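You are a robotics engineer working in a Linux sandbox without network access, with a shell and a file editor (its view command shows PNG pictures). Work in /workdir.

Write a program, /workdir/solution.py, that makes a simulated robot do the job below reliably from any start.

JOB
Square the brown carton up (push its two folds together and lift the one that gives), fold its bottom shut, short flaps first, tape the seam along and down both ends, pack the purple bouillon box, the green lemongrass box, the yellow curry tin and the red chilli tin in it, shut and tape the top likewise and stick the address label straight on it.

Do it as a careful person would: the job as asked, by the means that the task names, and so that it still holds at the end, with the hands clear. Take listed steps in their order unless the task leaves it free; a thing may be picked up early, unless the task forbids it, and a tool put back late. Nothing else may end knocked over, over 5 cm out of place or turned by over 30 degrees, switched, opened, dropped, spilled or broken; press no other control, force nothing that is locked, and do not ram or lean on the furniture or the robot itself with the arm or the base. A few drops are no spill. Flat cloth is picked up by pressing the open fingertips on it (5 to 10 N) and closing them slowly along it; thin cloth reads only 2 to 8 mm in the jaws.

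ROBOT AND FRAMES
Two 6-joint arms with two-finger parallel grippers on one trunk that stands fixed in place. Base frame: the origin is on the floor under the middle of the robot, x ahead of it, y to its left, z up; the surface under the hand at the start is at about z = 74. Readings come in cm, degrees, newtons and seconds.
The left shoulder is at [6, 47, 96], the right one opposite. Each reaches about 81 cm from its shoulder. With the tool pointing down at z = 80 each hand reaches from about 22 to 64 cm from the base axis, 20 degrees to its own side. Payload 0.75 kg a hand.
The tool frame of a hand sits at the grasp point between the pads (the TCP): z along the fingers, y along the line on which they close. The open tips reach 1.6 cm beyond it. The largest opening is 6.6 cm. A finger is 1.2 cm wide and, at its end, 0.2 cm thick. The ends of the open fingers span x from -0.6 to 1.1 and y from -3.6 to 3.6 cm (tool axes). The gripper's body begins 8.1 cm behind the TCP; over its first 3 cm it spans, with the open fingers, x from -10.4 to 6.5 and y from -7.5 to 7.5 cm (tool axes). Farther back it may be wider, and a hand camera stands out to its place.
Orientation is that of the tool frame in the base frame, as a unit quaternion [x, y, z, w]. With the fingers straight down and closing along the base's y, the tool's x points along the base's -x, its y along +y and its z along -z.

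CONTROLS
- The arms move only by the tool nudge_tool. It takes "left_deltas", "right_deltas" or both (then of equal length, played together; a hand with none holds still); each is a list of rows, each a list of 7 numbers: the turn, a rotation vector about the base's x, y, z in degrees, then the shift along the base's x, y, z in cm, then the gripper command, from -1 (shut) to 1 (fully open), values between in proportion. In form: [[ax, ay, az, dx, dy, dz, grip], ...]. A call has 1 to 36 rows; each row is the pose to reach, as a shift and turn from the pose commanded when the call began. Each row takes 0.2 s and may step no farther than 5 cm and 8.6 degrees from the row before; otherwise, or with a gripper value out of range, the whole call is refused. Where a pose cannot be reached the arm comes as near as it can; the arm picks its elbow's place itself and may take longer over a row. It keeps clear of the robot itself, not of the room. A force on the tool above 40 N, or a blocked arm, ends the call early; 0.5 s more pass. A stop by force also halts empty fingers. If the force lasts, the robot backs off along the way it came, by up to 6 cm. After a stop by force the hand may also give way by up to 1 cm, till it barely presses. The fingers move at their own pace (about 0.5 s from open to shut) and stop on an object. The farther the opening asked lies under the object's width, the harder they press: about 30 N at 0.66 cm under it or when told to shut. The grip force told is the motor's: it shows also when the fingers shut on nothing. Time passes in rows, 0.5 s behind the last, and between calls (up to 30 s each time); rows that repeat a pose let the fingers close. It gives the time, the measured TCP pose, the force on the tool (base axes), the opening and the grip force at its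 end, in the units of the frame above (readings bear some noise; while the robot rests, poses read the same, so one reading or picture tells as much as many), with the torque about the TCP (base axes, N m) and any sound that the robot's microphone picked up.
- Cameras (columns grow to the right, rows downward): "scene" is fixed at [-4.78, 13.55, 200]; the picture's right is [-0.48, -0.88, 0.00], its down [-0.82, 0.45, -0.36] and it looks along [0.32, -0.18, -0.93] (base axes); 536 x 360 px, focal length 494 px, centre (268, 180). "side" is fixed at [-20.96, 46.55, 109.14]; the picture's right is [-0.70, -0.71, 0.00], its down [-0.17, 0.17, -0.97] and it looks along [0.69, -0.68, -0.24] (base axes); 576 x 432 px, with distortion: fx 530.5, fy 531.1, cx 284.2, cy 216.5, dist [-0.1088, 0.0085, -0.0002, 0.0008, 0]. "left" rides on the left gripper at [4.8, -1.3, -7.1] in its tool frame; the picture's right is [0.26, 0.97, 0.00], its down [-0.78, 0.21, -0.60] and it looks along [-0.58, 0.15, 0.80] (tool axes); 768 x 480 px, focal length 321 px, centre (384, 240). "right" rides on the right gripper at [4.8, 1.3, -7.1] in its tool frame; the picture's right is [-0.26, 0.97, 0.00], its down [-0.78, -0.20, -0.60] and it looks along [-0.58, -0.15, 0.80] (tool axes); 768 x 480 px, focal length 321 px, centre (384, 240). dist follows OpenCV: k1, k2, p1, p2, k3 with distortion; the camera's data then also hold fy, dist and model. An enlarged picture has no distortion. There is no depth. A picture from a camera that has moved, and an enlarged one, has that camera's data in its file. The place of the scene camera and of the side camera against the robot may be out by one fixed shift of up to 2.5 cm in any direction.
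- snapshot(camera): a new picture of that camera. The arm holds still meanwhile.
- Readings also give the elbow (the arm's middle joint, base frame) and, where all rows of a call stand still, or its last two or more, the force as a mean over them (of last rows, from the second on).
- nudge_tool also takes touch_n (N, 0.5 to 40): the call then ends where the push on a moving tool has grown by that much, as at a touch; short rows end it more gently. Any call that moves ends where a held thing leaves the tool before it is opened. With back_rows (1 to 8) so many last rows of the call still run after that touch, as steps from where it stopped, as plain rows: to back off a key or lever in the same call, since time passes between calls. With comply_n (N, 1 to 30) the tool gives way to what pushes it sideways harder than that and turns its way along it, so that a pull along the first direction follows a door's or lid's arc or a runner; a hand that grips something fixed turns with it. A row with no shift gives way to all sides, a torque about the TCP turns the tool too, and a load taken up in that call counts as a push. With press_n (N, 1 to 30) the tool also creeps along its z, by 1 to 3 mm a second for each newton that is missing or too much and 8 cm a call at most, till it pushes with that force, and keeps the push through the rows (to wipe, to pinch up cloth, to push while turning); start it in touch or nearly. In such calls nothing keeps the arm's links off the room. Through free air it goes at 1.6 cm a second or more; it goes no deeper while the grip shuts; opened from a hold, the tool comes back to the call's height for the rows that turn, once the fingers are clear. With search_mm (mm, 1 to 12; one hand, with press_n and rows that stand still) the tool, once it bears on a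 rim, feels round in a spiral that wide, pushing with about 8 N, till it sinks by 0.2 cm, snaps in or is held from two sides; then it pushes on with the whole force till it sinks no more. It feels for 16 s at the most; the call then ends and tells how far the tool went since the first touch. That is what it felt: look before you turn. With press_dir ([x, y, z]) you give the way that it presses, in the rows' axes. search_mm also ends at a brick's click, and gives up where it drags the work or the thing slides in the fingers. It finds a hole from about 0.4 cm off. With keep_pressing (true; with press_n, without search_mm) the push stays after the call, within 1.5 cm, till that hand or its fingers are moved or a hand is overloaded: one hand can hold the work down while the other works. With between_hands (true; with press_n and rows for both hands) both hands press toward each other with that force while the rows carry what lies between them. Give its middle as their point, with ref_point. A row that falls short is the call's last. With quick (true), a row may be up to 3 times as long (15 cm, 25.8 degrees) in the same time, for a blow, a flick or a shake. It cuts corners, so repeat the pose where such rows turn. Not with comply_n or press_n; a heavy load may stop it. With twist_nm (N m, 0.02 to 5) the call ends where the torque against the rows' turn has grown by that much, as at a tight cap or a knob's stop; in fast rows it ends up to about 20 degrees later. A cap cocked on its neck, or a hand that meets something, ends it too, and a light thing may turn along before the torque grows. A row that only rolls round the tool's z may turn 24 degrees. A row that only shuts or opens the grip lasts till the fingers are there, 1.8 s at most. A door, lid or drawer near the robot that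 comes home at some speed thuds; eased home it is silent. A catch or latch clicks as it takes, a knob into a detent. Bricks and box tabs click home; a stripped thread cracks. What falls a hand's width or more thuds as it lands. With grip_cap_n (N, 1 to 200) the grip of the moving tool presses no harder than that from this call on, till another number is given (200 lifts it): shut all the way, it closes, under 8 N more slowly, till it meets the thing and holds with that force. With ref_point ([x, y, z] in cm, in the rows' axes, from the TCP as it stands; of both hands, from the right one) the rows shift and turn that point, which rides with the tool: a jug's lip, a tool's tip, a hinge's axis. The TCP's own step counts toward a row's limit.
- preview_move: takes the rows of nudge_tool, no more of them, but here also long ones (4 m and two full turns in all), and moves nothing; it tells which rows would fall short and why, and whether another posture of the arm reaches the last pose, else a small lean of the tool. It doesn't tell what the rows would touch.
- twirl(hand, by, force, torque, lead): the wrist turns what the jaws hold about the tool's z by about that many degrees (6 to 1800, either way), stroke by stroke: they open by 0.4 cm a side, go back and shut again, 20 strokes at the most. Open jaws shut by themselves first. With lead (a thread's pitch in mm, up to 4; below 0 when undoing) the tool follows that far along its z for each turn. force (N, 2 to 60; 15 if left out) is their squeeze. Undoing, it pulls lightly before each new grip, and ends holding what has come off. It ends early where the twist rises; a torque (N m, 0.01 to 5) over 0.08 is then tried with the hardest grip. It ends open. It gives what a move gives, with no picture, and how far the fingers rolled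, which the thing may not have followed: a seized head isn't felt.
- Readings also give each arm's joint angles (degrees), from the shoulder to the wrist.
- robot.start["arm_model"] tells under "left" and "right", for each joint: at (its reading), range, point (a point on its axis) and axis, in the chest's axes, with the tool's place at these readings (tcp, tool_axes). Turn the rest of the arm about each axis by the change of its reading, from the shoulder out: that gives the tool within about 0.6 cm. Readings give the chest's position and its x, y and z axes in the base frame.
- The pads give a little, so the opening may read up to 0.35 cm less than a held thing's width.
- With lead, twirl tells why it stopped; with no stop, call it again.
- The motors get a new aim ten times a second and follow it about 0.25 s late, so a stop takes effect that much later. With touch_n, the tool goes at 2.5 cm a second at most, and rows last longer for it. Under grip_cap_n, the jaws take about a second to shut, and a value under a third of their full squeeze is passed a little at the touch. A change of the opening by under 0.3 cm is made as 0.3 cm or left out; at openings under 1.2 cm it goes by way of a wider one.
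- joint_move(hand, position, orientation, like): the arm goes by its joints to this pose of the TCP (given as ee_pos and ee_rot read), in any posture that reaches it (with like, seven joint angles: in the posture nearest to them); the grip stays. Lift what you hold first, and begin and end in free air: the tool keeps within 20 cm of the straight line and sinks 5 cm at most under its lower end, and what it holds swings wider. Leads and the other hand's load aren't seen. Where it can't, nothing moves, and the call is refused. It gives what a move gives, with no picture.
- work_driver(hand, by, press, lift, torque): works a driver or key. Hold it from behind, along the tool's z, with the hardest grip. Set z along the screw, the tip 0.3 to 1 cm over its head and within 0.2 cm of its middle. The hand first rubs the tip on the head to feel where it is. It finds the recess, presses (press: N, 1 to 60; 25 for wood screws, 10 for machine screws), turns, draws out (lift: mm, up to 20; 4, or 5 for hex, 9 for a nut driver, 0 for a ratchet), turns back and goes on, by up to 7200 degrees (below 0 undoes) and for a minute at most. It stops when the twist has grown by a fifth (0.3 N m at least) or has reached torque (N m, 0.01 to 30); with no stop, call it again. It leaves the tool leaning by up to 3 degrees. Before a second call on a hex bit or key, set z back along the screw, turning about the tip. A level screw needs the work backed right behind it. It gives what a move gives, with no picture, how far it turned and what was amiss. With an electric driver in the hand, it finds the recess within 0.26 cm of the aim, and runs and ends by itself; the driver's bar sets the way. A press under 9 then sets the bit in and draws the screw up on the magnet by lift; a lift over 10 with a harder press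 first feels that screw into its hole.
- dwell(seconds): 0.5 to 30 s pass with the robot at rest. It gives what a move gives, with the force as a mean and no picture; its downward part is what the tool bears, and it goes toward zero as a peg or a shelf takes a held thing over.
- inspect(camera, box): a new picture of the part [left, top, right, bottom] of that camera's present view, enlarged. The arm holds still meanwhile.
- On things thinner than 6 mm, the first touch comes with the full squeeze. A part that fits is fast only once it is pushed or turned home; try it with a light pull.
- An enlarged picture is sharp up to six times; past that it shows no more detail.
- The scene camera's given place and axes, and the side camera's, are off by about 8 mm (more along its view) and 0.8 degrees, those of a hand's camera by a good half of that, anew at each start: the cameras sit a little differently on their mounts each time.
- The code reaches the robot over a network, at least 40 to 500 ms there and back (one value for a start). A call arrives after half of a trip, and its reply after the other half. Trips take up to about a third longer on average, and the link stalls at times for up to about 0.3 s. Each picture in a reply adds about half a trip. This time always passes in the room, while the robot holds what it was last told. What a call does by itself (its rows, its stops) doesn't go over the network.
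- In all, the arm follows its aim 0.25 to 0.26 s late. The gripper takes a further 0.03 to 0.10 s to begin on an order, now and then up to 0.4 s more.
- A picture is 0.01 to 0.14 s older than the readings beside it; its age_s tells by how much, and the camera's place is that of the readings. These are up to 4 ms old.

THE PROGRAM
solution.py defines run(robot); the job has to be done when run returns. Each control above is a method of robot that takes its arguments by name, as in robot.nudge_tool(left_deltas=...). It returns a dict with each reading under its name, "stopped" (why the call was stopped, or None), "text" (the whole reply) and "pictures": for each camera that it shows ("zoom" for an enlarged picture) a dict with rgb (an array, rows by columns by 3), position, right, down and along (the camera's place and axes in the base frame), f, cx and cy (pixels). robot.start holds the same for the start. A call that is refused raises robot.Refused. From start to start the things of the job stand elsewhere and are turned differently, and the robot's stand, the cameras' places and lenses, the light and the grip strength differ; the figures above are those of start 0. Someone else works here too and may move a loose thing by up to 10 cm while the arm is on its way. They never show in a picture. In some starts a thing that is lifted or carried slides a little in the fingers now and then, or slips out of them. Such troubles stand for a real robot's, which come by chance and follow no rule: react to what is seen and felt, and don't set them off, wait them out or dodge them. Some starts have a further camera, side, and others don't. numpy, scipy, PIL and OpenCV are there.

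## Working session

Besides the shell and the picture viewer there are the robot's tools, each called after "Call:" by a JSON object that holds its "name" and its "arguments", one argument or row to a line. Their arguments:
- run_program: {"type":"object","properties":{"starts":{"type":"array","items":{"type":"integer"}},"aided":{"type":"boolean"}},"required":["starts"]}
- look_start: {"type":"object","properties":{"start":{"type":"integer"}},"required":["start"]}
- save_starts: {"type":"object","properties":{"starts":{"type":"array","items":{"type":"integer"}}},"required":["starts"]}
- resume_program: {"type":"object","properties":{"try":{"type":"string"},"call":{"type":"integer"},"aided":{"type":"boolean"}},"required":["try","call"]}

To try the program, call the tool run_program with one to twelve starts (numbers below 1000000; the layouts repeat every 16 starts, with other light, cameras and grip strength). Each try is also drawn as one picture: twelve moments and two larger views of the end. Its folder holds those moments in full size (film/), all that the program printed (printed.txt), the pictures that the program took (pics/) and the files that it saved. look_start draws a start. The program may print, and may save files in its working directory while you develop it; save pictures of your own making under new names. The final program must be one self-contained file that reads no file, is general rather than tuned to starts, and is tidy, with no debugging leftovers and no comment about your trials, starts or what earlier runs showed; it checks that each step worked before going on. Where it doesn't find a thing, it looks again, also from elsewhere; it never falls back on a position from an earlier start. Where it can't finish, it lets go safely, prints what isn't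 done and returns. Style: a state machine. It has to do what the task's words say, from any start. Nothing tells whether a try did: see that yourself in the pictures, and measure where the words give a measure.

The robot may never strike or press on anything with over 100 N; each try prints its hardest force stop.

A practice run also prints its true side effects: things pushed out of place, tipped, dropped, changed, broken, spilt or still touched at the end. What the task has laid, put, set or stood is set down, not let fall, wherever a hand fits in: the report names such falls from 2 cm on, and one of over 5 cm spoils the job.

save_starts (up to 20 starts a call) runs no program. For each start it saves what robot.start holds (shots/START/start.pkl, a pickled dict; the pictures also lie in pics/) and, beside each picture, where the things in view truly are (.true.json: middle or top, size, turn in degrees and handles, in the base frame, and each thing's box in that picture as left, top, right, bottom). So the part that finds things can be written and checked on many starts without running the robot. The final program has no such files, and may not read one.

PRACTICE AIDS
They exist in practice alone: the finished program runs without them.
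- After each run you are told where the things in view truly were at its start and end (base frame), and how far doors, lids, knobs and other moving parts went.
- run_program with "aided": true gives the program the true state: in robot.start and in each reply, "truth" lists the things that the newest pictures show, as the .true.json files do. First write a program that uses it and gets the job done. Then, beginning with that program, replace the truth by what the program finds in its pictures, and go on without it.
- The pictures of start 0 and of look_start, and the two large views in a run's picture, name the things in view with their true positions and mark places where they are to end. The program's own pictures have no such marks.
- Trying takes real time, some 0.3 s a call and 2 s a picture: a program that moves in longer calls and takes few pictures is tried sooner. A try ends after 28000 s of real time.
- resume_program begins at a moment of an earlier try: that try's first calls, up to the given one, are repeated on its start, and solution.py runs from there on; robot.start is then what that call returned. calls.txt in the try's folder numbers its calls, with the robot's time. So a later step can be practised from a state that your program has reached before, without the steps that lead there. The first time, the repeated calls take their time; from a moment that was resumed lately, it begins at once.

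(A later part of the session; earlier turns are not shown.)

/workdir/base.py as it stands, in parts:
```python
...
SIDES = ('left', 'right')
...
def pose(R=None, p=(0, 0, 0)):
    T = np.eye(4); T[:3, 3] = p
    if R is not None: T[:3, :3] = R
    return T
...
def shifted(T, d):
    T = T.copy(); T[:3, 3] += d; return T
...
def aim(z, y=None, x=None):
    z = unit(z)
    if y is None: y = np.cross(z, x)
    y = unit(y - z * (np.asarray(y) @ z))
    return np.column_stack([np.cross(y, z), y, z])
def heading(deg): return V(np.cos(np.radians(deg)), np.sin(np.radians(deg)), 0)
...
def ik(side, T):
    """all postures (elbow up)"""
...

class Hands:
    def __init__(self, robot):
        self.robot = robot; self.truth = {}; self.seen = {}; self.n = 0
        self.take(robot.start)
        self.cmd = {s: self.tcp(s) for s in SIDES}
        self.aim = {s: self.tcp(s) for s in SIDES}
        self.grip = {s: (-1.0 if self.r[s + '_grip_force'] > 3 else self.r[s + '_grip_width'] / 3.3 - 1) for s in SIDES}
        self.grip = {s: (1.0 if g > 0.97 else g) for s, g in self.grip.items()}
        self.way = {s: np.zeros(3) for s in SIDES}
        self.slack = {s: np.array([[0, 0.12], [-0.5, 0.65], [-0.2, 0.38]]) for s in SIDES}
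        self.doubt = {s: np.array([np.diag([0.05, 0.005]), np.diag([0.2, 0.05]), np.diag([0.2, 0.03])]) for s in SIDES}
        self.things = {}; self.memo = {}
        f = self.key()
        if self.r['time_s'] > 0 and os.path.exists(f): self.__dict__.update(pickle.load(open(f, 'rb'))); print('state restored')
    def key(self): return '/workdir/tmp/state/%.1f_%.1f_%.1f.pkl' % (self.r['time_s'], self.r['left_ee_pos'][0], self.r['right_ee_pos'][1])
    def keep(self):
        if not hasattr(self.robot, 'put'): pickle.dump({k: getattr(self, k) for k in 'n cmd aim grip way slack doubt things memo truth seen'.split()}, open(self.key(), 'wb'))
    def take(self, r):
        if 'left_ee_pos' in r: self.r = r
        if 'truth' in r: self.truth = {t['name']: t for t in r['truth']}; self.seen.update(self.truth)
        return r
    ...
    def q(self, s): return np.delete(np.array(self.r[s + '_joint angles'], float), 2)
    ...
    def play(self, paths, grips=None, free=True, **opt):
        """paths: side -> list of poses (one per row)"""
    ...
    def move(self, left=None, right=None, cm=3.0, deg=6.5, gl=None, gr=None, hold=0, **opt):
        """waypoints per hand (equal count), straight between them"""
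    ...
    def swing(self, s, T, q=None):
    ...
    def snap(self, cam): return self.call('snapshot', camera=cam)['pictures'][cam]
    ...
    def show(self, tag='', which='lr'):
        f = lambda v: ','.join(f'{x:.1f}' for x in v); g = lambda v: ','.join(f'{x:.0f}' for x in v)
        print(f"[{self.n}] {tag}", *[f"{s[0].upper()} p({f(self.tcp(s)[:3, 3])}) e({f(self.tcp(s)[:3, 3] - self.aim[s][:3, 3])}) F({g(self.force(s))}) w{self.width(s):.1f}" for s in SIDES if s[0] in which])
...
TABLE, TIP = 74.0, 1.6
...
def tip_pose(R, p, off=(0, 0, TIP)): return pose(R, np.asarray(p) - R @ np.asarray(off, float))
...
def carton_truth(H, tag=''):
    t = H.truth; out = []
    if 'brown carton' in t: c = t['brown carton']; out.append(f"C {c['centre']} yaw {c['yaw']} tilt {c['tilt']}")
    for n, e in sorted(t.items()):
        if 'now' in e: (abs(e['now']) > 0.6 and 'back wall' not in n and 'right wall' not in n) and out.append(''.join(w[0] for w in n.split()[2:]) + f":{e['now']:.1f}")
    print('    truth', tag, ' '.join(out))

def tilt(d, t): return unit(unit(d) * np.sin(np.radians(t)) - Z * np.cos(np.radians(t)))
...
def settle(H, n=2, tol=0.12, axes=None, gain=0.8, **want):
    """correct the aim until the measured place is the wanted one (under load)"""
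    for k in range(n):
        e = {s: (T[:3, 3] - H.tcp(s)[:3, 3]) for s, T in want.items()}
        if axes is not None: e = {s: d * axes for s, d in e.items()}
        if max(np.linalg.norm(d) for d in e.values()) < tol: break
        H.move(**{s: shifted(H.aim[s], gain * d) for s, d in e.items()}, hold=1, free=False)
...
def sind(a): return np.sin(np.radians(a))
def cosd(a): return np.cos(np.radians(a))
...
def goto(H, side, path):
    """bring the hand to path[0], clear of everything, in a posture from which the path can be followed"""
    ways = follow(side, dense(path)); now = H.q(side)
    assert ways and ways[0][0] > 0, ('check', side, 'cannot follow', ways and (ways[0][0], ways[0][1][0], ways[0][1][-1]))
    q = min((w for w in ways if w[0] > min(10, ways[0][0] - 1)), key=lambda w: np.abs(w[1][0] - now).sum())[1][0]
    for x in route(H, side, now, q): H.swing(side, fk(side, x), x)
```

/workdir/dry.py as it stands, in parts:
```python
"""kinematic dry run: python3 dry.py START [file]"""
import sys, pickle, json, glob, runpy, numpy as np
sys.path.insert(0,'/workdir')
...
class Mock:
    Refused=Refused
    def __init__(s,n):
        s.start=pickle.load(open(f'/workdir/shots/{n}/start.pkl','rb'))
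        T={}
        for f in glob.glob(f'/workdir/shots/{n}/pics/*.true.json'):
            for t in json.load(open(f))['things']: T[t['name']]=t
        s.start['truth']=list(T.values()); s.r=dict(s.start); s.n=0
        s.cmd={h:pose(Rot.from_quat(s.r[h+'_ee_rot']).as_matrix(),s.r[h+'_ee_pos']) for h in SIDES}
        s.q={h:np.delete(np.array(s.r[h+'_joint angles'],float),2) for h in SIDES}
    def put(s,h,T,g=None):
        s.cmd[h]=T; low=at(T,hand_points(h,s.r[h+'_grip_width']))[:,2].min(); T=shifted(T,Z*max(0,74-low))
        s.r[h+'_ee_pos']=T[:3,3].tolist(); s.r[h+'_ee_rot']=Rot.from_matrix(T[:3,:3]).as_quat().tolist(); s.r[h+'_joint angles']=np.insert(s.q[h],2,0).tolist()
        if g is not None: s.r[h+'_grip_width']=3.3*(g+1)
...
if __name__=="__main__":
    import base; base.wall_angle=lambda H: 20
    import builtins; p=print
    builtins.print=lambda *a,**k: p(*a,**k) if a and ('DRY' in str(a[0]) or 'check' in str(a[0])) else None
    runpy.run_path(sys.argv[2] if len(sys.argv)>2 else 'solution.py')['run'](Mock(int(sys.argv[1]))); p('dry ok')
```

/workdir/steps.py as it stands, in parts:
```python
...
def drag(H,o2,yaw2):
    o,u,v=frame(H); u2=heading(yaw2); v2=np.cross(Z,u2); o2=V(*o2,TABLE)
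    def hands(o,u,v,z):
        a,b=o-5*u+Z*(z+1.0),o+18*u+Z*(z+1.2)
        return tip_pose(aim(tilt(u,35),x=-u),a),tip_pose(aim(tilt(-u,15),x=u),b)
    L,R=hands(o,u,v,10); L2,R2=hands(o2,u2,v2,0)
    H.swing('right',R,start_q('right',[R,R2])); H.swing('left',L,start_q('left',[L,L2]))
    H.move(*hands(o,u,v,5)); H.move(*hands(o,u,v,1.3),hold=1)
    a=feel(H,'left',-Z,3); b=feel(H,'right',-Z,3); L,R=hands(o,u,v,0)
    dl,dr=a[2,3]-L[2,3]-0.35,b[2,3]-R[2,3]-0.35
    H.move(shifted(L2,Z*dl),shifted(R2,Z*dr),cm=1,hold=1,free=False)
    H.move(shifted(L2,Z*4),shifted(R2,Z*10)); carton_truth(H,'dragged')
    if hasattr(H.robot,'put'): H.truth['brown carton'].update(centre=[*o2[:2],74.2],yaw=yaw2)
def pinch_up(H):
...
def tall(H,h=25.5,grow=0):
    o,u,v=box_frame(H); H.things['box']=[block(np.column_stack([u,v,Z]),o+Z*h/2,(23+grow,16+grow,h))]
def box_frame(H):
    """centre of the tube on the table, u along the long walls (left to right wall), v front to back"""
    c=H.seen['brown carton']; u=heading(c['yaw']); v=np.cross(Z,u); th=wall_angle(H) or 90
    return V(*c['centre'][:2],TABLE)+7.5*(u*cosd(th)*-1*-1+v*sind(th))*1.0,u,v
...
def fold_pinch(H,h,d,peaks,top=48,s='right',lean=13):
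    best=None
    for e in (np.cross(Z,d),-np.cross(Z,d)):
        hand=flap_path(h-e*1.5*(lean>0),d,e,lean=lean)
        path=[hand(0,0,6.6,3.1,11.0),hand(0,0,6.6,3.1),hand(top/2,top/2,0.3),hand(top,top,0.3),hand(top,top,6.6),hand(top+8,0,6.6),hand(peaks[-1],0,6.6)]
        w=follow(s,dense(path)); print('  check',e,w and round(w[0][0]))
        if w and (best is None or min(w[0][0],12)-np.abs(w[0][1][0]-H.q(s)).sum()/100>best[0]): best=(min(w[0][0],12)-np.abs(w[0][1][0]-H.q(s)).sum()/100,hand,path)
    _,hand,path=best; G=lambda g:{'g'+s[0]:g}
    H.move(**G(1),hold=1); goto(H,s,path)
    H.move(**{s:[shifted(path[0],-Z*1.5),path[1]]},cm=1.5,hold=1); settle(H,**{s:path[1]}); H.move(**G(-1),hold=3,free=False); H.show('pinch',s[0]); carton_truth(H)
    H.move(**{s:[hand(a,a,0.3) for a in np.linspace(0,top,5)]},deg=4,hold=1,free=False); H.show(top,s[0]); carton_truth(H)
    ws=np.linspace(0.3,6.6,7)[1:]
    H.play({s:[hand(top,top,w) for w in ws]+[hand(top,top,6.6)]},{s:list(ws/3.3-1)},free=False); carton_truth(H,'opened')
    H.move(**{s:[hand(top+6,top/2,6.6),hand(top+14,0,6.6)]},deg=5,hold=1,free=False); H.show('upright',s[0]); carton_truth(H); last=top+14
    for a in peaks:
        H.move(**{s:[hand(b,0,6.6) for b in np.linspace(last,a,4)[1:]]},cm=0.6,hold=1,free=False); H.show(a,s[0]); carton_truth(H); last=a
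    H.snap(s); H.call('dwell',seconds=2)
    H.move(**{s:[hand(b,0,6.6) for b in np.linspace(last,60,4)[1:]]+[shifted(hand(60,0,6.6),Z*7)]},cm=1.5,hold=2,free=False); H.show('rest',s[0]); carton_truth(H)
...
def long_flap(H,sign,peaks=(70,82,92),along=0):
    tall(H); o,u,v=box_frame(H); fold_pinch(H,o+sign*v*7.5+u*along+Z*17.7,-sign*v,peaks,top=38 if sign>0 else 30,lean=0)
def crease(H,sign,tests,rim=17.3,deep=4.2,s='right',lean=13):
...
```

Call:
{"name": "resume_program", "arguments": {
  "try": "048_start8",
  "call": 81,
  "aided": true
}}

```text
start 8: the program ran to its end; ended at 204 s after 22 calls; force stops 0; side effects: none; picture: runs/050_start8/film.png
truly, at the start (base frame, cm): brown carton middle [43.1, -2.4, 74.2], turned -76.0 degrees; purple bouillon box middle [36.5, 14.4, 75.6], turned 177.0 degrees; brown carton inside top [38.8, -3.4, 81.8], turned -76.0 degrees; green lemongrass box middle [39.8, 23.9, 75.7], turned 159.0 degrees; yellow curry tin middle [52.4, 16.5, 75.9], turned -108.0 degrees; red chilli tin middle [52.5, 27.1, 75.8], turned 156.0 degrees; address label middle [62.8, 21.5, 81.5], turned -105.0 degrees; brown carton left bottom flap middle [34.1, -1.0, 74.8], turned to 0.0 degrees (shut 90.0, open 0.0); brown carton front bottom flap middle [34.5, -4.5, 74.2], turned to 0.0 degrees (shut 90.0, open 0.0); brown carton left wall middle [42.3, 1.0, 74.8], turned to 2.0 degrees (shut 90.0, open 0.0); brown carton back bottom flap middle [38.0, -19.0, 75.1], turned to 0.0 degrees (shut 90.0, open 0.0); brown carton back wall middle [46.6, -17.0, 75.1], turned to 178.0 degrees (shut 90.0, open 0.0); brown carton right bottom flap middle [39.2, -22.4, 74.4], turned to -0.0 degrees (shut 90.0, open 0.0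); brown carton left top flap middle [50.6, 3.0, 74.8], turned to 0.0 degrees (shut 90.0, open 0.0); brown carton front top flap middle [51.8, -0.3, 74.2], turned to 0.0 degrees (shut 90.0, open 0.0); brown carton right wall middle [47.5, -20.4, 74.4], turned to 2.0 degrees (shut 90.0, open 0.0)
truly, at the end (base frame, cm): brown carton middle [34.0, -20.0, 86.6], turned -32.0 degrees; purple bouillon box middle [36.5, 14.4, 75.6], turned 177.0 degrees; brown carton inside top [38.1, -13.5, 91.1], turned -32.0 degrees; green lemongrass box middle [39.8, 23.9, 75.7], turned 159.0 degrees; yellow curry tin middle [52.4, 16.5, 75.9], turned -108.0 degrees; red chilli tin middle [52.5, 27.1, 75.8], turned 156.0 degrees; address label middle [62.8, 21.5, 81.5], turned -105.0 degrees; brown carton right bottom flap middle [44.7, -17.4, 91.5], turned to 86.9 degrees (shut 90.0, open 0.0); brown carton back bottom flap middle [42.8, -7.3, 95.5], turned to -1.4 degrees (shut 90.0, open 0.0); brown carton front bottom flap middle [34.0, -20.0, 95.5], turned to -0.8 degrees (shut 90.0, open 0.0); brown carton right wall middle [47.9, -19.6, 86.6], turned to 87.4 degrees (shut 90.0, open 0.0); brown carton left bottom flap middle [32.0, -9.9, 91.4], turned to 88.5 degrees (shut 90.0, open 0.0); brown carton back wall middle [42.7, -7.3, 86.6], turned to 92.6 degrees (shut 90.0, open 0.0); brown carton left wall middle [28.9, -7.7, 86.6], turned to 87.4 degrees (shut 90.0, open 0.0); brown carton right top flap middle [47.8, -19.6, 78.2], turned to 0.0 degrees (shut 90.0, open 0.0); brown carton back top flap middle [42.7, -7.4, 77.8], turned to 0.7 degrees (shut 90.0, open 0.0)
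truly, parts that move: brown carton left bottom flap turns from 90 (shut) to 0 (open) degrees: 0 at the start, 0 to 153.7 on the way, 88.5 at the end; brown carton front bottom flap turns from 90 (shut) to 0 (open) degrees: 0 at the start, -0.8 to 0 on the way, -0.8 at the end; brown carton left wall turns from 90 (shut) to 0 (open) degrees: 2 at the start, 2 to 87.4 on the way, 87.4 at the end; brown carton back bottom flap turns from 90 (shut) to 0 (open) degrees: 0 at the start, -1.4 to 0 on the way, -1.4 at the end; brown carton back wall turns from 90 (shut) to 0 (open) degrees: 178 at the start, 91.9 to 178 on the way, 92.6 at the end; brown carton right bottom flap turns from 90 (shut) to 0 (open) degrees: -0 at the start, -0 to 159.7 on the way, 86.9 at the end; brown carton left top flap turns from 90 (shut) to 0 (open) degrees: 0 at the start, 0 to 0 on the way, -0 at the end; brown carton front top flap turns from 90 (shut) to 0 (open) degrees: 0 at the start, 0 to 0.9 on the way, 0.9 at the end
[4] down R p(32.1,-8.2,88.8) e(-0.0,-0.1,0.1) F(-0,1,5) w6.5
    truth  C [33.6, -20.0, 86.6] yaw -37.0 tilt 90 bbf:-1.4 btf:0.7 fbf:-0.8 ftf:0.9 lbf:129.4 lw:87.4 rbf:76.4
[5] 3.8 R p(31.4,-7.5,88.6) e(0.2,-0.1,-0.1) F(-1,-4,2) w3.9
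    truth  C [33.4, -19.8, 86.7] yaw -37.0 tilt 90 bbf:-1.4 fbf:-0.8 ftf:0.9 lbf:143.6 lw:87.1 rbf:76.4
    truth rest C [33.2, -19.3, 86.6] yaw -37.0 tilt 90 bbf:-1.4 fbf:-0.8 ftf:0.9 lbf:98.0 lw:87.4 rbf:76.3
[10] down R p(32.2,-8.1,88.8) e(0.0,-0.1,0.1) F(1,-0,4) w6.5
    truth  C [33.2, -19.4, 86.6] yaw -37.0 tilt 90 bbf:-1.4 fbf:-0.8 ftf:0.9 lbf:125.7 lw:87.4 rbf:76.3
[11] 2.6 R p(31.0,-7.1,88.8) e(0.1,-0.0,0.1) F(-1,-3,1) w2.5
    truth  C [33.6, -19.4, 86.7] yaw -37.0 tilt 90 bbf:-1.4 btf:0.7 fbf:-0.8 ftf:0.9 lbf:153.7 lw:87.2 rbf:76.3
    truth rest C [33.3, -19.2, 86.6] yaw -36.0 tilt 90 bbf:-1.4 fbf:-0.8 lbf:99.6 lw:87.4 rbf:76.3
[18] down R p(45.5,-17.6,88.8) e(-0.2,-0.1,0.1) F(1,0,4) w6.6
    truth  C [33.3, -19.1, 86.6] yaw -36.0 tilt 90 bbf:-1.4 btf:0.7 fbf:-0.8 ftf:0.9 lbf:88.6 rbf:127.0
  ! 19 stopped in row 7 (right hand): the held thing left the tool; the commanded pose is now the measured one []
[19] 2.0 R p(47.0,-18.5,88.8) e(0.0,0.0,0.0) F(0,1,1) w1.9
    truth  C [33.3, -19.8, 86.6] yaw -33.0 tilt 90 bbf:-1.4 btf:0.7 fbf:-0.8 ftf:0.9 lbf:88.5 rbf:159.7
    truth rest C [34.0, -20.0, 86.6] yaw -32.0 tilt 90 bbf:-1.4 btf:0.7 fbf:-0.8 lbf:88.5 lw:87.4 rbf:86.9
```

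```bash
cd /workdir
cat > solution.py <<'E'
import sys; sys.path.insert(0,'/workdir')
from steps import *
def run(robot):
    H=Hands(robot)
    long_flap(H,1,peaks=(92,)); long_flap(H,-1,peaks=(92,)); H.snap('side')
E
python3 - <<'E'
s=open('/workdir/steps.py').read()
s=s.replace("; print('  check',e,w and round(w[0][0]))","")
open('/workdir/steps.py','w').write(s)
E
tail -1 runs/050_start8/calls.txt
```

```text
103 204.4 s nudge_tool
```

Call:
{"name": "resume_program", "arguments": {
  "try": "050_start8",
  "call": 103,
  "aided": true
}}

```text
start 8: the program crashed; ended at 204 s after 0 calls; force stops 0; side effects: none; picture: runs/051_start8/film.png
truly, at the start (base frame, cm): brown carton middle [43.1, -2.4, 74.2], turned -76.0 degrees; purple bouillon box middle [36.5, 14.4, 75.6], turned 177.0 degrees; brown carton inside top [38.8, -3.4, 81.8], turned -76.0 degrees; green lemongrass box middle [39.8, 23.9, 75.7], turned 159.0 degrees; yellow curry tin middle [52.4, 16.5, 75.9], turned -108.0 degrees; red chilli tin middle [52.5, 27.1, 75.8], turned 156.0 degrees; address label middle [62.8, 21.5, 81.5], turned -105.0 degrees; brown carton left bottom flap middle [34.1, -1.0, 74.8], turned to 0.0 degrees (shut 90.0, open 0.0); brown carton front bottom flap middle [34.5, -4.5, 74.2], turned to 0.0 degrees (shut 90.0, open 0.0); brown carton left wall middle [42.3, 1.0, 74.8], turned to 2.0 degrees (shut 90.0, open 0.0); brown carton back bottom flap middle [38.0, -19.0, 75.1], turned to 0.0 degrees (shut 90.0, open 0.0); brown carton back wall middle [46.6, -17.0, 75.1], turned to 178.0 degrees (shut 90.0, open 0.0); brown carton right bottom flap middle [39.2, -22.4, 74.4], turned to -0.0 degrees (shut 90.0, open 0.0); brown carton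 left top flap middle [50.6, 3.0, 74.8], turned to 0.0 degrees (shut 90.0, open 0.0); brown carton front top flap middle [51.8, -0.3, 74.2], turned to 0.0 degrees (shut 90.0, open 0.0); brown carton right wall middle [47.5, -20.4, 74.4], turned to 2.0 degrees (shut 90.0, open 0.0)
truly, at the end (base frame, cm): brown carton middle [34.0, -20.0, 86.6], turned -32.0 degrees; purple bouillon box middle [36.5, 14.4, 75.6], turned 177.0 degrees; brown carton inside top [38.1, -13.5, 91.1], turned -32.0 degrees; green lemongrass box middle [39.8, 23.9, 75.7], turned 159.0 degrees; yellow curry tin middle [52.4, 16.5, 75.9], turned -108.0 degrees; red chilli tin middle [52.5, 27.1, 75.8], turned 156.0 degrees; address label middle [62.8, 21.5, 81.5], turned -105.0 degrees; brown carton right bottom flap middle [44.7, -17.4, 91.5], turned to 86.9 degrees (shut 90.0, open 0.0); brown carton back bottom flap middle [42.8, -7.3, 95.5], turned to -1.4 degrees (shut 90.0, open 0.0); brown carton front bottom flap middle [34.0, -20.0, 95.5], turned to -0.8 degrees (shut 90.0, open 0.0); brown carton right wall middle [47.9, -19.6, 86.6], turned to 87.4 degrees (shut 90.0, open 0.0); brown carton left bottom flap middle [32.0, -9.9, 91.4], turned to 88.5 degrees (shut 90.0, open 0.0); brown carton back wall middle [42.7, -7.3, 86.6], turned to 92.6 degrees (shut 90.0, open 0.0); brown carton left wall middle [28.9, -7.7, 86.6], turned to 87.4 degrees (shut 90.0, open 0.0); brown carton right top flap middle [47.8, -19.6, 78.2], turned to 0.0 degrees (shut 90.0, open 0.0); brown carton back top flap middle [42.7, -7.4, 77.8], turned to 0.7 degrees (shut 90.0, open 0.0)
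truly, parts that move: brown carton left bottom flap turns from 90 (shut) to 0 (open) degrees: 0 at the start, 0 to 153.7 on the way, 88.5 at the end; brown carton front bottom flap turns from 90 (shut) to 0 (open) degrees: 0 at the start, -0.8 to 0 on the way, -0.8 at the end; brown carton left wall turns from 90 (shut) to 0 (open) degrees: 2 at the start, 2 to 87.4 on the way, 87.4 at the end; brown carton back bottom flap turns from 90 (shut) to 0 (open) degrees: 0 at the start, -1.4 to 0 on the way, -1.4 at the end; brown carton back wall turns from 90 (shut) to 0 (open) degrees: 178 at the start, 91.9 to 178 on the way, 92.6 at the end; brown carton right bottom flap turns from 90 (shut) to 0 (open) degrees: -0 at the start, -0 to 159.7 on the way, 86.9 at the end; brown carton left top flap turns from 90 (shut) to 0 (open) degrees: 0 at the start, 0 to 0 on the way, -0 at the end; brown carton front top flap turns from 90 (shut) to 0 (open) degrees: 0 at the start, 0 to 0.9 on the way, 0.9 at the end
Traceback (most recent call last):
  File "solution.py", line 5, in run
    long_flap(H,1,peaks=(92,)); long_flap(H,-1,peaks=(92,)); H.snap('side')
    ~~~~~~~~~^^^^^^^^^^^^^^^^^
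  File "/workdir/steps.py", line 128, in long_flap
    tall(H); o,u,v=box_frame(H); fold_pinch(H,o+sign*v*7.5+u*along+Z*17.7,-sign*v,peaks,top=38 if sign>0 else 30,lean=0)
                                 ~~~~~~~~~~^^^^^^^^^^^^^^^^^^^^^^^^^^^^^^^^^^^^^^^^^^^^^^^^^^^^^^^^^^^^^^^^^^^^^^^^^^^^^
  File "/workdir/steps.py", line 114, in fold_pinch
    _,hand,path=best; G=lambda g:{'g'+s[0]:g}
    ^^^^^^^^^^^
TypeError: cannot unpack non-iterable NoneType object
```

```bash
cd /workdir; python3 - <<'E'
s=open('base.py').read()
s=s.replace("pickle.dump({k: getattr(self, k) for k in 'n cmd aim grip way slack doubt things memo truth seen'.split()}, open(self.key(), 'wb'))","pickle.dump(dict({k: getattr(self, k) for k in 'n cmd aim grip way slack doubt things memo truth seen'.split()}, last={k: v for k, v in self.r.items() if k != 'pictures'}), open(self.key(), 'wb'))")
open('base.py','w').write(s)
s=open('dry.py').read()
s=s.replace("    def __init__(s,n):","""    def __init__(s,n,t=None):
        s.load(n)
        if t:
            f=max(glob.glob(f'/workdir/tmp/state/{t}_*.pkl'),key=os.path.getmtime); st=pickle.load(open(f,'rb'))
            if 'last' in st: s.r=dict(st['last'],pictures=s.start['pictures'])
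            else:
                for h in SIDES: s.q[h]=max(ik(h,st['aim'][h]),key=margin); s.put(h,st['aim'][h],st['grip'][h])
            s.r['truth']=list(st['seen'].values()); s.state=st; s.cmd=dict(st['cmd']); s.start=dict(s.r)
            s.q={h:np.delete(np.array(s.r[h+'_joint angles'],float),2) for h in SIDES}
    def load(s,n):""").replace("import sys,","import os, sys,")
s=s.replace("import base; base.wall_angle=lambda H: 20","import base")
s=s.replace("runpy.run_path(sys.argv[2] if len(sys.argv)>2 else 'solution.py')['run'](Mock(int(sys.argv[1])))","a=sys.argv[1].split('@'); runpy.run_path(sys.argv[2] if len(sys.argv)>2 else 'solution.py')['run'](Mock(int(a[0]),*a[1:]))")
s=s.replace('START [file]','START[@time] [file]')
open('dry.py','w').write(s)
s=open('base.py').read()
s=s.replace("        if self.r['time_s'] > 0 and os.path.exists(f):","        if hasattr(robot, 'state'): self.__dict__.update(robot.state)\n        elif self.r['time_s'] > 0 and os.path.exists(f):")
open('base.py','w').write(s)
E
sed -i 's/hand(0,0,6.6,3.1,11.0)/hand(0,0,6.6,3.1,10.3)/' steps.py; sed -i 's/long_flap(H,1,peaks=(92,))/long_flap(H,1,peaks=(92,),along=3)/' solution.py;  python3 dry.py 8@204.4
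```

```text
(no output)
```

```bash
cd /workdir; sed -i "s/p('dry ok')/p('dry ok')/" dry.py; tail -5 dry.py; python3 dry.py 8@204.4; echo rc $?
```

```text
if __name__=="__main__":
    import base
    import builtins; p=print
    builtins.print=lambda *a,**k: p(*a,**k) if a and ('DRY' in str(a[0]) or 'check' in str(a[0])) else None
    a=sys.argv[1].split('@'); runpy.run_path(sys.argv[2] if len(sys.argv)>2 else 'solution.py')['run'](Mock(int(a[0]),*a[1:])); p('dry ok')
rc 1
```

```bash
cd /workdir; sed -i "s/builtins.print=lambda \*a,\*\*k: p(\*a,\*\*k) if a and (/builtins.print=lambda *a,**k: p(*a,**k) if 'file' in k or a and (/" dry.py; python3 dry.py 8@204.4 2>&1 | tail -8
```

```text
Traceback (most recent call last):
  File "/workdir/dry.py", line 56, in <module>
    a=sys.argv[1].split('@'); runpy.run_path(sys.argv[2] if len(sys.argv)>2 else 'solution.py')['run'](Mock(int(a[0]),*a[1:])); p('dry ok')
                                                                                                       ~~~~^^^^^^^^^^^^^^^^^^
  File "/workdir/dry.py", line 11, in __init__
    f=max(glob.glob(f'/workdir/tmp/state/{t}_*.pkl'),key=os.path.getmtime); st=pickle.load(open(f,'rb'))
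ValueError: max() iterable argument is empty
```

```bash
cd /workdir; ls tmp/state | tail -3; ls tmp/state | wc -l; ls runs/050_start8; id; grep -n "restored" runs/05*/printed.txt
```

```text
0
calls.txt
film
film.png
printed.txt
solution.py
uid=1000(agent) gid=1000(agent) groups=1000(agent)
```

```bash
cd /workdir; python3 - <<'E'
s=open('base.py').read()
a=s.index("        f = self.key()"); b=s.index("    def take(self, r):")
s=s[:a]+'''        st = robot.state if hasattr(robot, 'state') else self.r['time_s'] > 0 and saved_state(self.r['time_s'], self.r['right_ee_pos'])
        if st: self.__dict__.update(st)
        elif self.r['time_s'] > 0: print('no saved state')
    def keep(self):
        if not hasattr(self.robot, 'put'):
            with open('states.pkl', 'ab') as f: pickle.dump(dict({k: getattr(self, k) for k in 'n cmd aim grip way slack doubt things memo truth seen'.split()}, last={k: v for k, v in self.r.items() if k not in ('pictures', 'truth', 'text')}), f)
'''+s[b:]
s=s.replace("class Hands:",'''def saved_state(t, pos=None):
    import glob
    for name in sorted(glob.glob('/workdir/runs/*/states.pkl'), reverse=True):
        hit = None
        with open(name, 'rb') as f:
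            try:
                while True:
                    st = pickle.load(f)
                    if abs(st['last']['time_s'] - t) < 0.051 and (pos is None or np.abs(np.subtract(st['last']['right_ee_pos'], pos)).max() < 0.1): hit = st
            except EOFError: pass
        if hit: return hit
class Hands:''')
open('base.py','w').write(s)
s=open('dry.py').read()
a=s.index("            f=max(glob"); b=s.index("            s.r['truth']=list")
s=s[:a]+"            st=saved_state(float(t)); s.r=dict(st['last'],pictures=s.start['pictures'])\n"+s[b:]
open('dry.py','w').write(s)
E
rmdir tmp/state
cat > tmp/d.py <<'E'
from steps import *
def run(robot):
    H=Hands(robot); u=heading(-32); v=np.cross(Z,u)
    H.truth['brown carton'].update(centre=[34,-20,86],yaw=-32); H.truth['brown carton left wall']['now']=87
    H.swing('right',pose(aim(-Z,x=u),(45,-18,103.8)))
    long_flap(H,1,peaks=(92,),along=3); long_flap(H,-1,peaks=(92,))
E
python3 dry.py 8 tmp/d.py
```

```text
Traceback (most recent call last):
  File "/workdir/dry.py", line 53, in <module>
    a=sys.argv[1].split('@'); runpy.run_path(sys.argv[2] if len(sys.argv)>2 else 'solution.py')['run'](Mock(int(a[0]),*a[1:])); p('dry ok')
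                              ~~~~~~~~~~~~~~~~~~~~~~~~~~~~~~~~~~~~~~~~~~~~~~~~~~~~~~~~~~~~~~~~~~~~~~~~^^^^^^^^^^^^^^^^^^^^^^^^
  File "tmp/d.py", line 6, in run
    long_flap(H,1,peaks=(92,),along=3); long_flap(H,-1,peaks=(92,))
    ~~~~~~~~~^^^^^^^^^^^^^^^^^^^^^^^^^
  File "/workdir/steps.py", line 128, in long_flap
    tall(H); o,u,v=box_frame(H); fold_pinch(H,o+sign*v*7.5+u*along+Z*17.7,-sign*v,peaks,top=38 if sign>0 else 30,lean=0)
                                 ~~~~~~~~~~^^^^^^^^^^^^^^^^^^^^^^^^^^^^^^^^^^^^^^^^^^^^^^^^^^^^^^^^^^^^^^^^^^^^^^^^^^^^^
  File "/workdir/steps.py", line 114, in fold_pinch
    _,hand,path=best; G=lambda g:{'g'+s[0]:g}
    ^^^^^^^^^^^
TypeError: cannot unpack non-iterable NoneType object
```

Call:
{"name": "resume_program", "arguments": {
  "try": "050_start8",
  "call": 103,
  "aided": true
}}

```text
start 8: the program crashed; ended at 204 s after 0 calls; force stops 0; side effects: none; picture: runs/052_start8/film.png
truly, at the start (base frame, cm): brown carton middle [43.1, -2.4, 74.2], turned -76.0 degrees; purple bouillon box middle [36.5, 14.4, 75.6], turned 177.0 degrees; brown carton inside top [38.8, -3.4, 81.8], turned -76.0 degrees; green lemongrass box middle [39.8, 23.9, 75.7], turned 159.0 degrees; yellow curry tin middle [52.4, 16.5, 75.9], turned -108.0 degrees; red chilli tin middle [52.5, 27.1, 75.8], turned 156.0 degrees; address label middle [62.8, 21.5, 81.5], turned -105.0 degrees; brown carton left bottom flap middle [34.1, -1.0, 74.8], turned to 0.0 degrees (shut 90.0, open 0.0); brown carton front bottom flap middle [34.5, -4.5, 74.2], turned to 0.0 degrees (shut 90.0, open 0.0); brown carton left wall middle [42.3, 1.0, 74.8], turned to 2.0 degrees (shut 90.0, open 0.0); brown carton back bottom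 flap middle [38.0, -19.0, 75.1], turned to 0.0 degrees (shut 90.0, open 0.0); brown carton back wall middle [46.6, -17.0, 75.1], turned to 178.0 degrees (shut 90.0, open 0.0); brown carton right bottom flap middle [39.2, -22.4, 74.4], turned to -0.0 degrees (shut 90.0, open 0.0); brown carton left top flap middle [50.6, 3.0, 74.8], turned to 0.0 degrees (shut 90.0, open 0.0); brown carton front top flap middle [51.8, -0.3, 74.2], turned to 0.0 degrees (shut 90.0, open 0.0); brown carton right wall middle [47.5, -20.4, 74.4], turned to 2.0 degrees (shut 90.0, open 0.0)
truly, at the end (base frame, cm): brown carton middle [34.0, -20.0, 86.6], turned -32.0 degrees; purple bouillon box middle [36.5, 14.4, 75.6], turned 177.0 degrees; brown carton inside top [38.1, -13.5, 91.1], turned -32.0 degrees; green lemongrass box middle [39.8, 23.9, 75.7], turned 159.0 degrees; yellow curry tin middle [52.4, 16.5, 75.9], turned -108.0 degrees; red chilli tin middle [52.5, 27.1, 75.8], turned 156.0 degrees; address label middle [62.8, 21.5, 81.5], turned -105.0 degrees; brown carton right bottom flap middle [44.7, -17.4, 91.5], turned to 86.9 degrees (shut 90.0, open 0.0); brown carton back bottom flap middle [42.8, -7.3, 95.5], turned to -1.4 degrees (shut 90.0, open 0.0); brown carton front bottom flap middle [34.0, -20.0, 95.5], turned to -0.8 degrees (shut 90.0, open 0.0); brown carton right wall middle [47.9, -19.6, 86.6], turned to 87.4 degrees (shut 90.0, open 0.0); brown carton left bottom flap middle [32.0, -9.9, 91.4], turned to 88.5 degrees (shut 90.0, open 0.0); brown carton back wall middle [42.7, -7.3, 86.6], turned to 92.6 degrees (shut 90.0, open 0.0); brown carton left wall middle [28.9, -7.7, 86.6], turned to 87.4 degrees (shut 90.0, open 0.0); brown carton right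 top flap middle [47.8, -19.6, 78.2], turned to 0.0 degrees (shut 90.0, open 0.0); brown carton back top flap middle [42.7, -7.4, 77.8], turned to 0.7 degrees (shut 90.0, open 0.0)
truly, parts that move: brown carton left bottom flap turns from 90 (shut) to 0 (open) degrees: 0 at the start, 0 to 88.5 on the way, 88.5 at the end; brown carton front bottom flap turns from 90 (shut) to 0 (open) degrees: 0 at the start, -0.8 to 0 on the way, -0.8 at the end; brown carton left wall turns from 90 (shut) to 0 (open) degrees: 2 at the start, 2 to 87.4 on the way, 87.4 at the end; brown carton back bottom flap turns from 90 (shut) to 0 (open) degrees: 0 at the start, -1.4 to 0 on the way, -1.4 at the end; brown carton back wall turns from 90 (shut) to 0 (open) degrees: 178 at the start, 92.6 to 178 on the way, 92.6 at the end; brown carton right bottom flap turns from 90 (shut) to 0 (open) degrees: -0 at the start, -0 to 86.9 on the way, 86.9 at the end; brown carton left top flap turns from 90 (shut) to 0 (open) degrees: 0 at the start, 0 to 0 on the way, 0 at the end; brown carton front top flap turns from 90 (shut) to 0 (open) degrees: 0 at the start, 0 to 0 on the way, 0 at the end
Traceback (most recent call last):
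  File "solution.py", line 4, in run
    H=Hands(robot)
  File "/workdir/base.py", line 99, in __init__
    if st: self.__dict__.update(st)
           ~~~~~~~~~~~~~~~~~~~~^^^^
TypeError: 'function' object is not iterable
```

```bash
cd /workdir; sed -i "s/st = robot.state if hasattr(robot, 'state') else/self.dry = type(robot).__name__ == 'Mock'\n        st = getattr(robot, 'state', None) if self.dry else/; s/if not hasattr(self.robot, 'put'):/if not self.dry:/" base.py; sed -i "s/hasattr(H.robot,'put')/H.dry/; s/hand(0,0,6.6,3.1,10.3)/hand(0,14*(d@radial(s,h)<-0.5),6.6,3.1,10.3)/" steps.py; python3 dry.py 8 tmp/d.py 2>&1 | tail -3
```

```text
dry ok
```

Call:
{"name": "resume_program", "arguments": {
  "try": "050_start8",
  "call": 103,
  "aided": true
}}

```text
start 8: the program ran to its end; ended at 255 s after 29 calls; force stops 0; side effects: none; picture: runs/053_start8/film.png
truly, at the start (base frame, cm): brown carton middle [43.1, -2.4, 74.2], turned -76.0 degrees; purple bouillon box middle [36.5, 14.4, 75.6], turned 177.0 degrees; brown carton inside top [38.8, -3.4, 81.8], turned -76.0 degrees; green lemongrass box middle [39.8, 23.9, 75.7], turned 159.0 degrees; yellow curry tin middle [52.4, 16.5, 75.9], turned -108.0 degrees; red chilli tin middle [52.5, 27.1, 75.8], turned 156.0 degrees; address label middle [62.8, 21.5, 81.5], turned -105.0 degrees; brown carton left bottom flap middle [34.1, -1.0, 74.8], turned to 0.0 degrees (shut 90.0, open 0.0); brown carton front bottom flap middle [34.5, -4.5, 74.2], turned to 0.0 degrees (shut 90.0, open 0.0); brown carton left wall middle [42.3, 1.0, 74.8], turned to 2.0 degrees (shut 90.0, open 0.0); brown carton back bottom flap middle [38.0, -19.0, 75.1], turned to 0.0 degrees (shut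 90.0, open 0.0); brown carton back wall middle [46.6, -17.0, 75.1], turned to 178.0 degrees (shut 90.0, open 0.0); brown carton right bottom flap middle [39.2, -22.4, 74.4], turned to -0.0 degrees (shut 90.0, open 0.0); brown carton left top flap middle [50.6, 3.0, 74.8], turned to 0.0 degrees (shut 90.0, open 0.0); brown carton front top flap middle [51.8, -0.3, 74.2], turned to 0.0 degrees (shut 90.0, open 0.0); brown carton right wall middle [47.5, -20.4, 74.4], turned to 2.0 degrees (shut 90.0, open 0.0)
truly, at the end (base frame, cm): brown carton middle [34.4, -19.9, 86.6], turned -34.0 degrees; purple bouillon box middle [36.5, 14.4, 75.6], turned 177.0 degrees; brown carton inside top [38.6, -13.5, 91.1], turned -34.0 degrees; green lemongrass box middle [39.8, 23.9, 75.7], turned 159.0 degrees; yellow curry tin middle [52.4, 16.5, 75.9], turned -108.0 degrees; red chilli tin middle [52.5, 27.1, 75.8], turned 156.0 degrees; address label middle [62.8, 21.5, 81.5], turned -105.0 degrees; brown carton front bottom flap middle [34.7, -19.3, 95.5], turned to 9.7 degrees (shut 90.0, open 0.0); brown carton back bottom flap middle [42.9, -8.1, 95.5], turned to 11.9 degrees (shut 90.0, open 0.0); brown carton left bottom flap middle [32.7, -9.7, 91.4], turned to 88.3 degrees (shut 90.0, open 0.0); brown carton right bottom flap middle [45.1, -17.6, 91.5], turned to 86.7 degrees (shut 90.0, open 0.0); brown carton left wall middle [29.6, -7.4, 86.6], turned to 87.8 degrees (shut 90.0, open 0.0); brown carton right wall middle [48.2, -19.9, 86.6], turned to 87.8 degrees (shut 90.0, open 0.0); brown carton back wall middle [43.4, -7.4, 86.6], turned to 92.2 degrees (shut 90.0, open 0.0); brown carton front top flap middle [34.3, -19.9, 77.8], turned to -1.1 degrees (shut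 90.0, open 0.0); brown carton left top flap middle [29.6, -7.4, 78.2], turned to -0.0 degrees (shut 90.0, open 0.0)
truly, parts that move: brown carton left bottom flap turns from 90 (shut) to 0 (open) degrees: 0 at the start, 0 to 88.5 on the way, 88.3 at the end; brown carton front bottom flap turns from 90 (shut) to 0 (open) degrees: 0 at the start, -0.8 to 26.4 on the way, 9.7 at the end; brown carton left wall turns from 90 (shut) to 0 (open) degrees: 2 at the start, 2 to 88.1 on the way, 87.8 at the end; brown carton back bottom flap turns from 90 (shut) to 0 (open) degrees: 0 at the start, -1.4 to 33.2 on the way, 11.9 at the end; brown carton back wall turns from 90 (shut) to 0 (open) degrees: 178 at the start, 91.9 to 178 on the way, 92.2 at the end; brown carton right bottom flap turns from 90 (shut) to 0 (open) degrees: -0 at the start, -0 to 87.8 on the way, 86.7 at the end; brown carton left top flap turns from 90 (shut) to 0 (open) degrees: 0 at the start, 0 to 0 on the way, -0 at the end; brown carton front top flap turns from 90 (shut) to 0 (open) degrees: 0 at the start, -1.4 to 1.7 on the way, -1.1 at the end
no saved state
[7] pinch R p(44.6,-9.2,98.5) e(0.0,0.1,-0.6) F(6,6,0) w0.2
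    truth  C [34.1, -20.3, 86.6] yaw -31.0 tilt 90 btf:0.7 fbf:-0.8 lbf:88.5 lw:87.4 rbf:86.9
[8] 38 R p(42.5,-12.5,97.5) e(0.0,0.2,0.2) F(5,5,2) w0.3
    truth  C [34.1, -20.5, 86.6] yaw -31.0 tilt 88 bbf:33.2 btf:1.0 fbf:-0.8 lbf:88.5 lw:88.1 rbf:87.8
    truth opened C [32.2, -23.2, 86.6] yaw -34.0 tilt 90 bbf:13.2 btf:0.8 fbf:-0.8 lbf:88.4 lw:87.7 rbf:87.3
[10] upright R p(41.0,-15.2,96.9) e(0.2,0.2,0.1) F(-5,-5,-2) w6.6
    truth  C [32.2, -23.3, 86.6] yaw -34.0 tilt 90 bbf:13.2 btf:0.8 fbf:-0.8 lbf:88.4 lw:87.7 rbf:87.3
[11] 92 R p(40.2,-16.3,93.4) e(0.1,0.2,0.1) F(0,0,3) w6.6
    truth  C [31.1, -24.5, 86.6] yaw -35.0 tilt 90 bbf:13.3 btf:-0.9 fbf:-0.8 lbf:88.3 lw:87.7 rbf:87.2
[14] rest R p(40.7,-15.6,103.0) e(0.2,0.2,-0.2) F(-2,-1,-4) w6.6
    truth  C [31.0, -24.6, 86.6] yaw -35.0 tilt 90 bbf:13.3 btf:-0.9 fbf:-0.8 lbf:88.3 lw:87.7 rbf:87.2
[21] pinch R p(31.5,-24.7,98.9) e(0.1,0.1,0.1) F(-1,-1,-0) w0.2
    truth  C [31.4, -24.3, 86.7] yaw -34.0 tilt 90 bbf:13.2 ftf:1.3 lbf:88.3 lw:87.7 rbf:87.2
[22] 30 R p(33.5,-21.7,98.3) e(0.2,0.2,0.5) F(-5,-4,7) w0.2
    truth  C [31.4, -24.0, 86.6] yaw -34.0 tilt 90 bbf:13.2 fbf:26.4 lbf:88.3 lw:88.1 rbf:86.8
    truth opened C [32.8, -22.1, 86.7] yaw -34.0 tilt 90 bbf:12.1 fbf:9.2 lbf:88.3 lw:88.0 rbf:86.8
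[24] upright R p(35.2,-19.1,97.4) e(-0.0,-0.1,-0.0) F(6,5,1) w6.6
    truth  C [33.0, -21.9, 86.6] yaw -34.0 tilt 90 bbf:11.9 fbf:9.4 lbf:88.3 lw:87.9 rbf:86.8
[25] 92 R p(36.2,-17.6,93.4) e(-0.0,-0.1,0.1) F(-1,-1,7) w6.6
    truth  C [34.3, -19.9, 86.6] yaw -34.0 tilt 90 bbf:11.9 fbf:9.7 ftf:-1.4 lbf:88.3 lw:87.8 rbf:86.7
[28] rest R p(36.0,-18.2,103.1) e(0.1,0.1,-0.1) F(2,1,-3) w6.6
    truth  C [34.4, -19.9, 86.6] yaw -34.0 tilt 90 bbf:11.9 fbf:9.7 ftf:-1.1 lbf:88.3 lw:87.8 rbf:86.7
```

```bash
cd /workdir
cat runs/031_start*/solution.py | head -60; cut -c1-200 runs/031_start*/printed.txt | head -30
```

```text
import sys; sys.path.insert(0,'/workdir')
from base import *
def gun(H,tag=''):
    g=H.truth.get('red tape gun'); print('   gun',tag,g and {k:v for k,v in g.items() if k in('centre','handles')}, 'expected',at(H.tcp('right')@inv(K),V(0,0,0)),'M',H.r['right_moment'])
def run(robot):
    global K
    H=Hands(robot)
    K=np.array([[0.75,-0.04,0.66,-13.75],[-0.07,0.99,0.13,-1.97],[-0.66,-0.14,0.74,-1.11],[0,0,0,1]]); K[:3,:3]=Rot.from_matrix(K[:3,:3]).as_matrix()
    u=heading(-97); v=np.cross(Z,u); o=V(42,-13.1,74)
    N=lambda s,z,lean=0: gun_pose(o-u*3.5+v*s+Z*(z+1.0+1.2),v,lean)@K
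    RL=aim(tilt(u,35),x=-u); Lp=o-9.8*u-v*2
    check('right',[H.tcp('right'),N(1,3),N(1,0),N(9,0)])
    H.move(left=[shifted(H.tcp('left'),Z*3),tip_pose(RL,Lp+Z*3),tip_pose(RL,Lp-Z*0.1)],free=False,cm=1)
    H.move(right=N(1,3),free=False,cm=2,deg=4)
    for z in (-0.5,-1.3,-2):
        H.move(right=N(1,z),free=False,hold=1,cm=0.5); H.show(z,'r')
    H.snap('left'); gun(H)
    for s in (3,5,8):
        H.move(right=N(s,-2),free=False,hold=1,cm=0.5); H.show(s,'r'); gun(H)
    H.move(right=N(9,3),free=False,hold=1,cm=0.5); H.show('up','r'); H.snap('left'); gun(H)
  check right  [(46, [45.0, -20.0, 120.0, -43.0, 47.0, 64.0], [26.0, 24.0, 72.0, 48.0, 69.0, -77.0])]
[3] -0.5 R p(40.3,-10.8,104.0) e(0.0,-0.3,0.4) F(1,-1,1) w2.2
[4] -1.3 R p(40.3,-10.6,103.9) e(0.0,-0.1,1.1) F(3,1,7) w2.2
[5] -2 R p(40.3,-10.4,103.8) e(0.1,0.0,1.7) F(4,2,11) w2.2
   gun  {'centre': [38.2, -8.6, 90.4], 'handles': [[40.1, -8.8, 99.7]]} expected [38.29 -8.5  90.19] M [-0.16, -0.18, 0.11]
[7] 3 R p(42.0,-10.4,103.8) e(-0.2,0.3,1.7) F(-7,-1,4) w2.2
   gun  {'centre': [40.0, -8.6, 90.3], 'handles': [[41.8, -8.9, 99.7]]} expected [39.99 -8.51 90.18] M [0.27, -0.18, -0.1]
[8] 5 R p(44.0,-10.7,103.8) e(-0.2,0.3,1.7) F(-8,-2,4) w2.2
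   gun  {'centre': [42.0, -8.9, 90.3], 'handles': [[43.8, -9.1, 99.7]]} expected [42.03 -8.76 90.15] M [0.3, -0.24, -0.11]
[9] 8 R p(47.0,-11.0,103.8) e(-0.2,0.3,1.7) F(-7,-4,4) w2.2
   gun  {'centre': [45.0, -9.2, 90.3], 'handles': [[46.8, -9.4, 99.7]]} expected [45.02 -9.06 90.15] M [0.27, -0.28, -0.1]
[10] up R p(48.5,-11.7,107.2) e(0.3,-0.2,0.0) F(-11,-3,-7) w2.2
   gun  {'centre': [46.2, -10.2, 93.6], 'handles': [[48.2, -10.3, 102.9]]} expected [ 46.18 -10.2   93.48] M [0.06, -0.17, -0.12]
```

```bash
cd /workdir; cat >> steps.py <<'E'
def long_pair(H,rim=17.7,psi=45):
    tall(H); o,u,v=box_frame(H); hb=o+v*7.4-u*6.5+Z*rim; ha=o-v*7.4+u*2+Z*rim
    def tip(h,d,a,r,off): return h+r*(Z*cosd(a)+d*sind(a))+(Z*sind(a)-d*cosd(a))*(0.17+off)
    RL=aim(tilt(u,psi),x=-u); sl=np.sign(RL[:,1]@v)
    L=lambda a,w,r=5.3,off=0: tip_pose(RL,tip(hb,-v,a,r,off),(0,sl*w/2,TIP))
    RR=aim(-Z,x=-u); sr=np.sign(RR[:,1]@-v)
    R=lambda a,w,r=5.0,off=0: tip_pose(RR,tip(ha,v,a,r,off),(0,sr*w/2,TIP))
    H.move(gl=1,gr=1,hold=1)
    goto(H,'right',[R(0,6.6,10.5,3.1),R(0,6.6,5,3),R(90,6.6)])
    l0=L(0,6.6,off=3.1); goto(H,'left',[shifted(l0,-RL[:,2]*8),l0,L(90,6.6,4.2)])
    H.move(left=l0,right=R(0,6.6,5,2),cm=1.5,hold=1); settle(H,left=l0); H.move(gl=-1,hold=3,free=False); H.show('pinch'); carton_truth(H)
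    for w in ((0,15,30,45),(60,75,90,96)):
        H.move(right=[R(a,6.6) for a in w],cm=0.8,hold=1,free=False); H.show(w[-1]); carton_truth(H)
    ws=np.linspace(6.6,1.4,6)[1:]; H.play({'right':[R(96,w) for w in ws]},{'right':list(ws/3.3-1)},free=False)
    ws=np.linspace(0.3,6.6,7)[1:]; H.play({'left':[L(0,w) for w in ws]},{'left':list(ws/3.3-1)},free=False); carton_truth(H,'opened')
    for w in ((15,30,45),(60,75,90,98)):
        H.move(left=[L(a,6.6,np.interp(a,(0,50,90),(5.3,5.0,4.2))) for a in w],cm=0.8,hold=1,free=False); H.show(w[-1]); carton_truth(H)
    H.move(right=shifted(H.aim['right'],Z*10),hold=1); H.show('held'); carton_truth(H); H.snap('side'); H.snap('right'); H.snap('left')
E
cat > solution.py <<'E'
import sys; sys.path.insert(0,'/workdir')
from steps import *
def run(robot):
    H=Hands(robot)
    long_pair(H)
E
tail -3 runs/053_start8/calls.txt; ls runs/053_start8; python3 dry.py 8@$(tail -1 runs/053_start8/calls.txt | cut -d' ' -f2) 2>&1 | tail -5
```

```text
130 251.8 s dwell
131 254.5 s nudge_tool
132 254.7 s snapshot
calls.txt
film
film.png
pics
printed.txt
solution.py
states.pkl
                                                                                                       ~~~~^^^^^^^^^^^^^^^^^^
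  File "/workdir/dry.py", line 11, in __init__
    st=saved_state(float(t)); s.r=dict(st['last'],pictures=s.start['pictures'])
                                       ~~^^^^^^^^
TypeError: 'NoneType' object is not subscriptable
```

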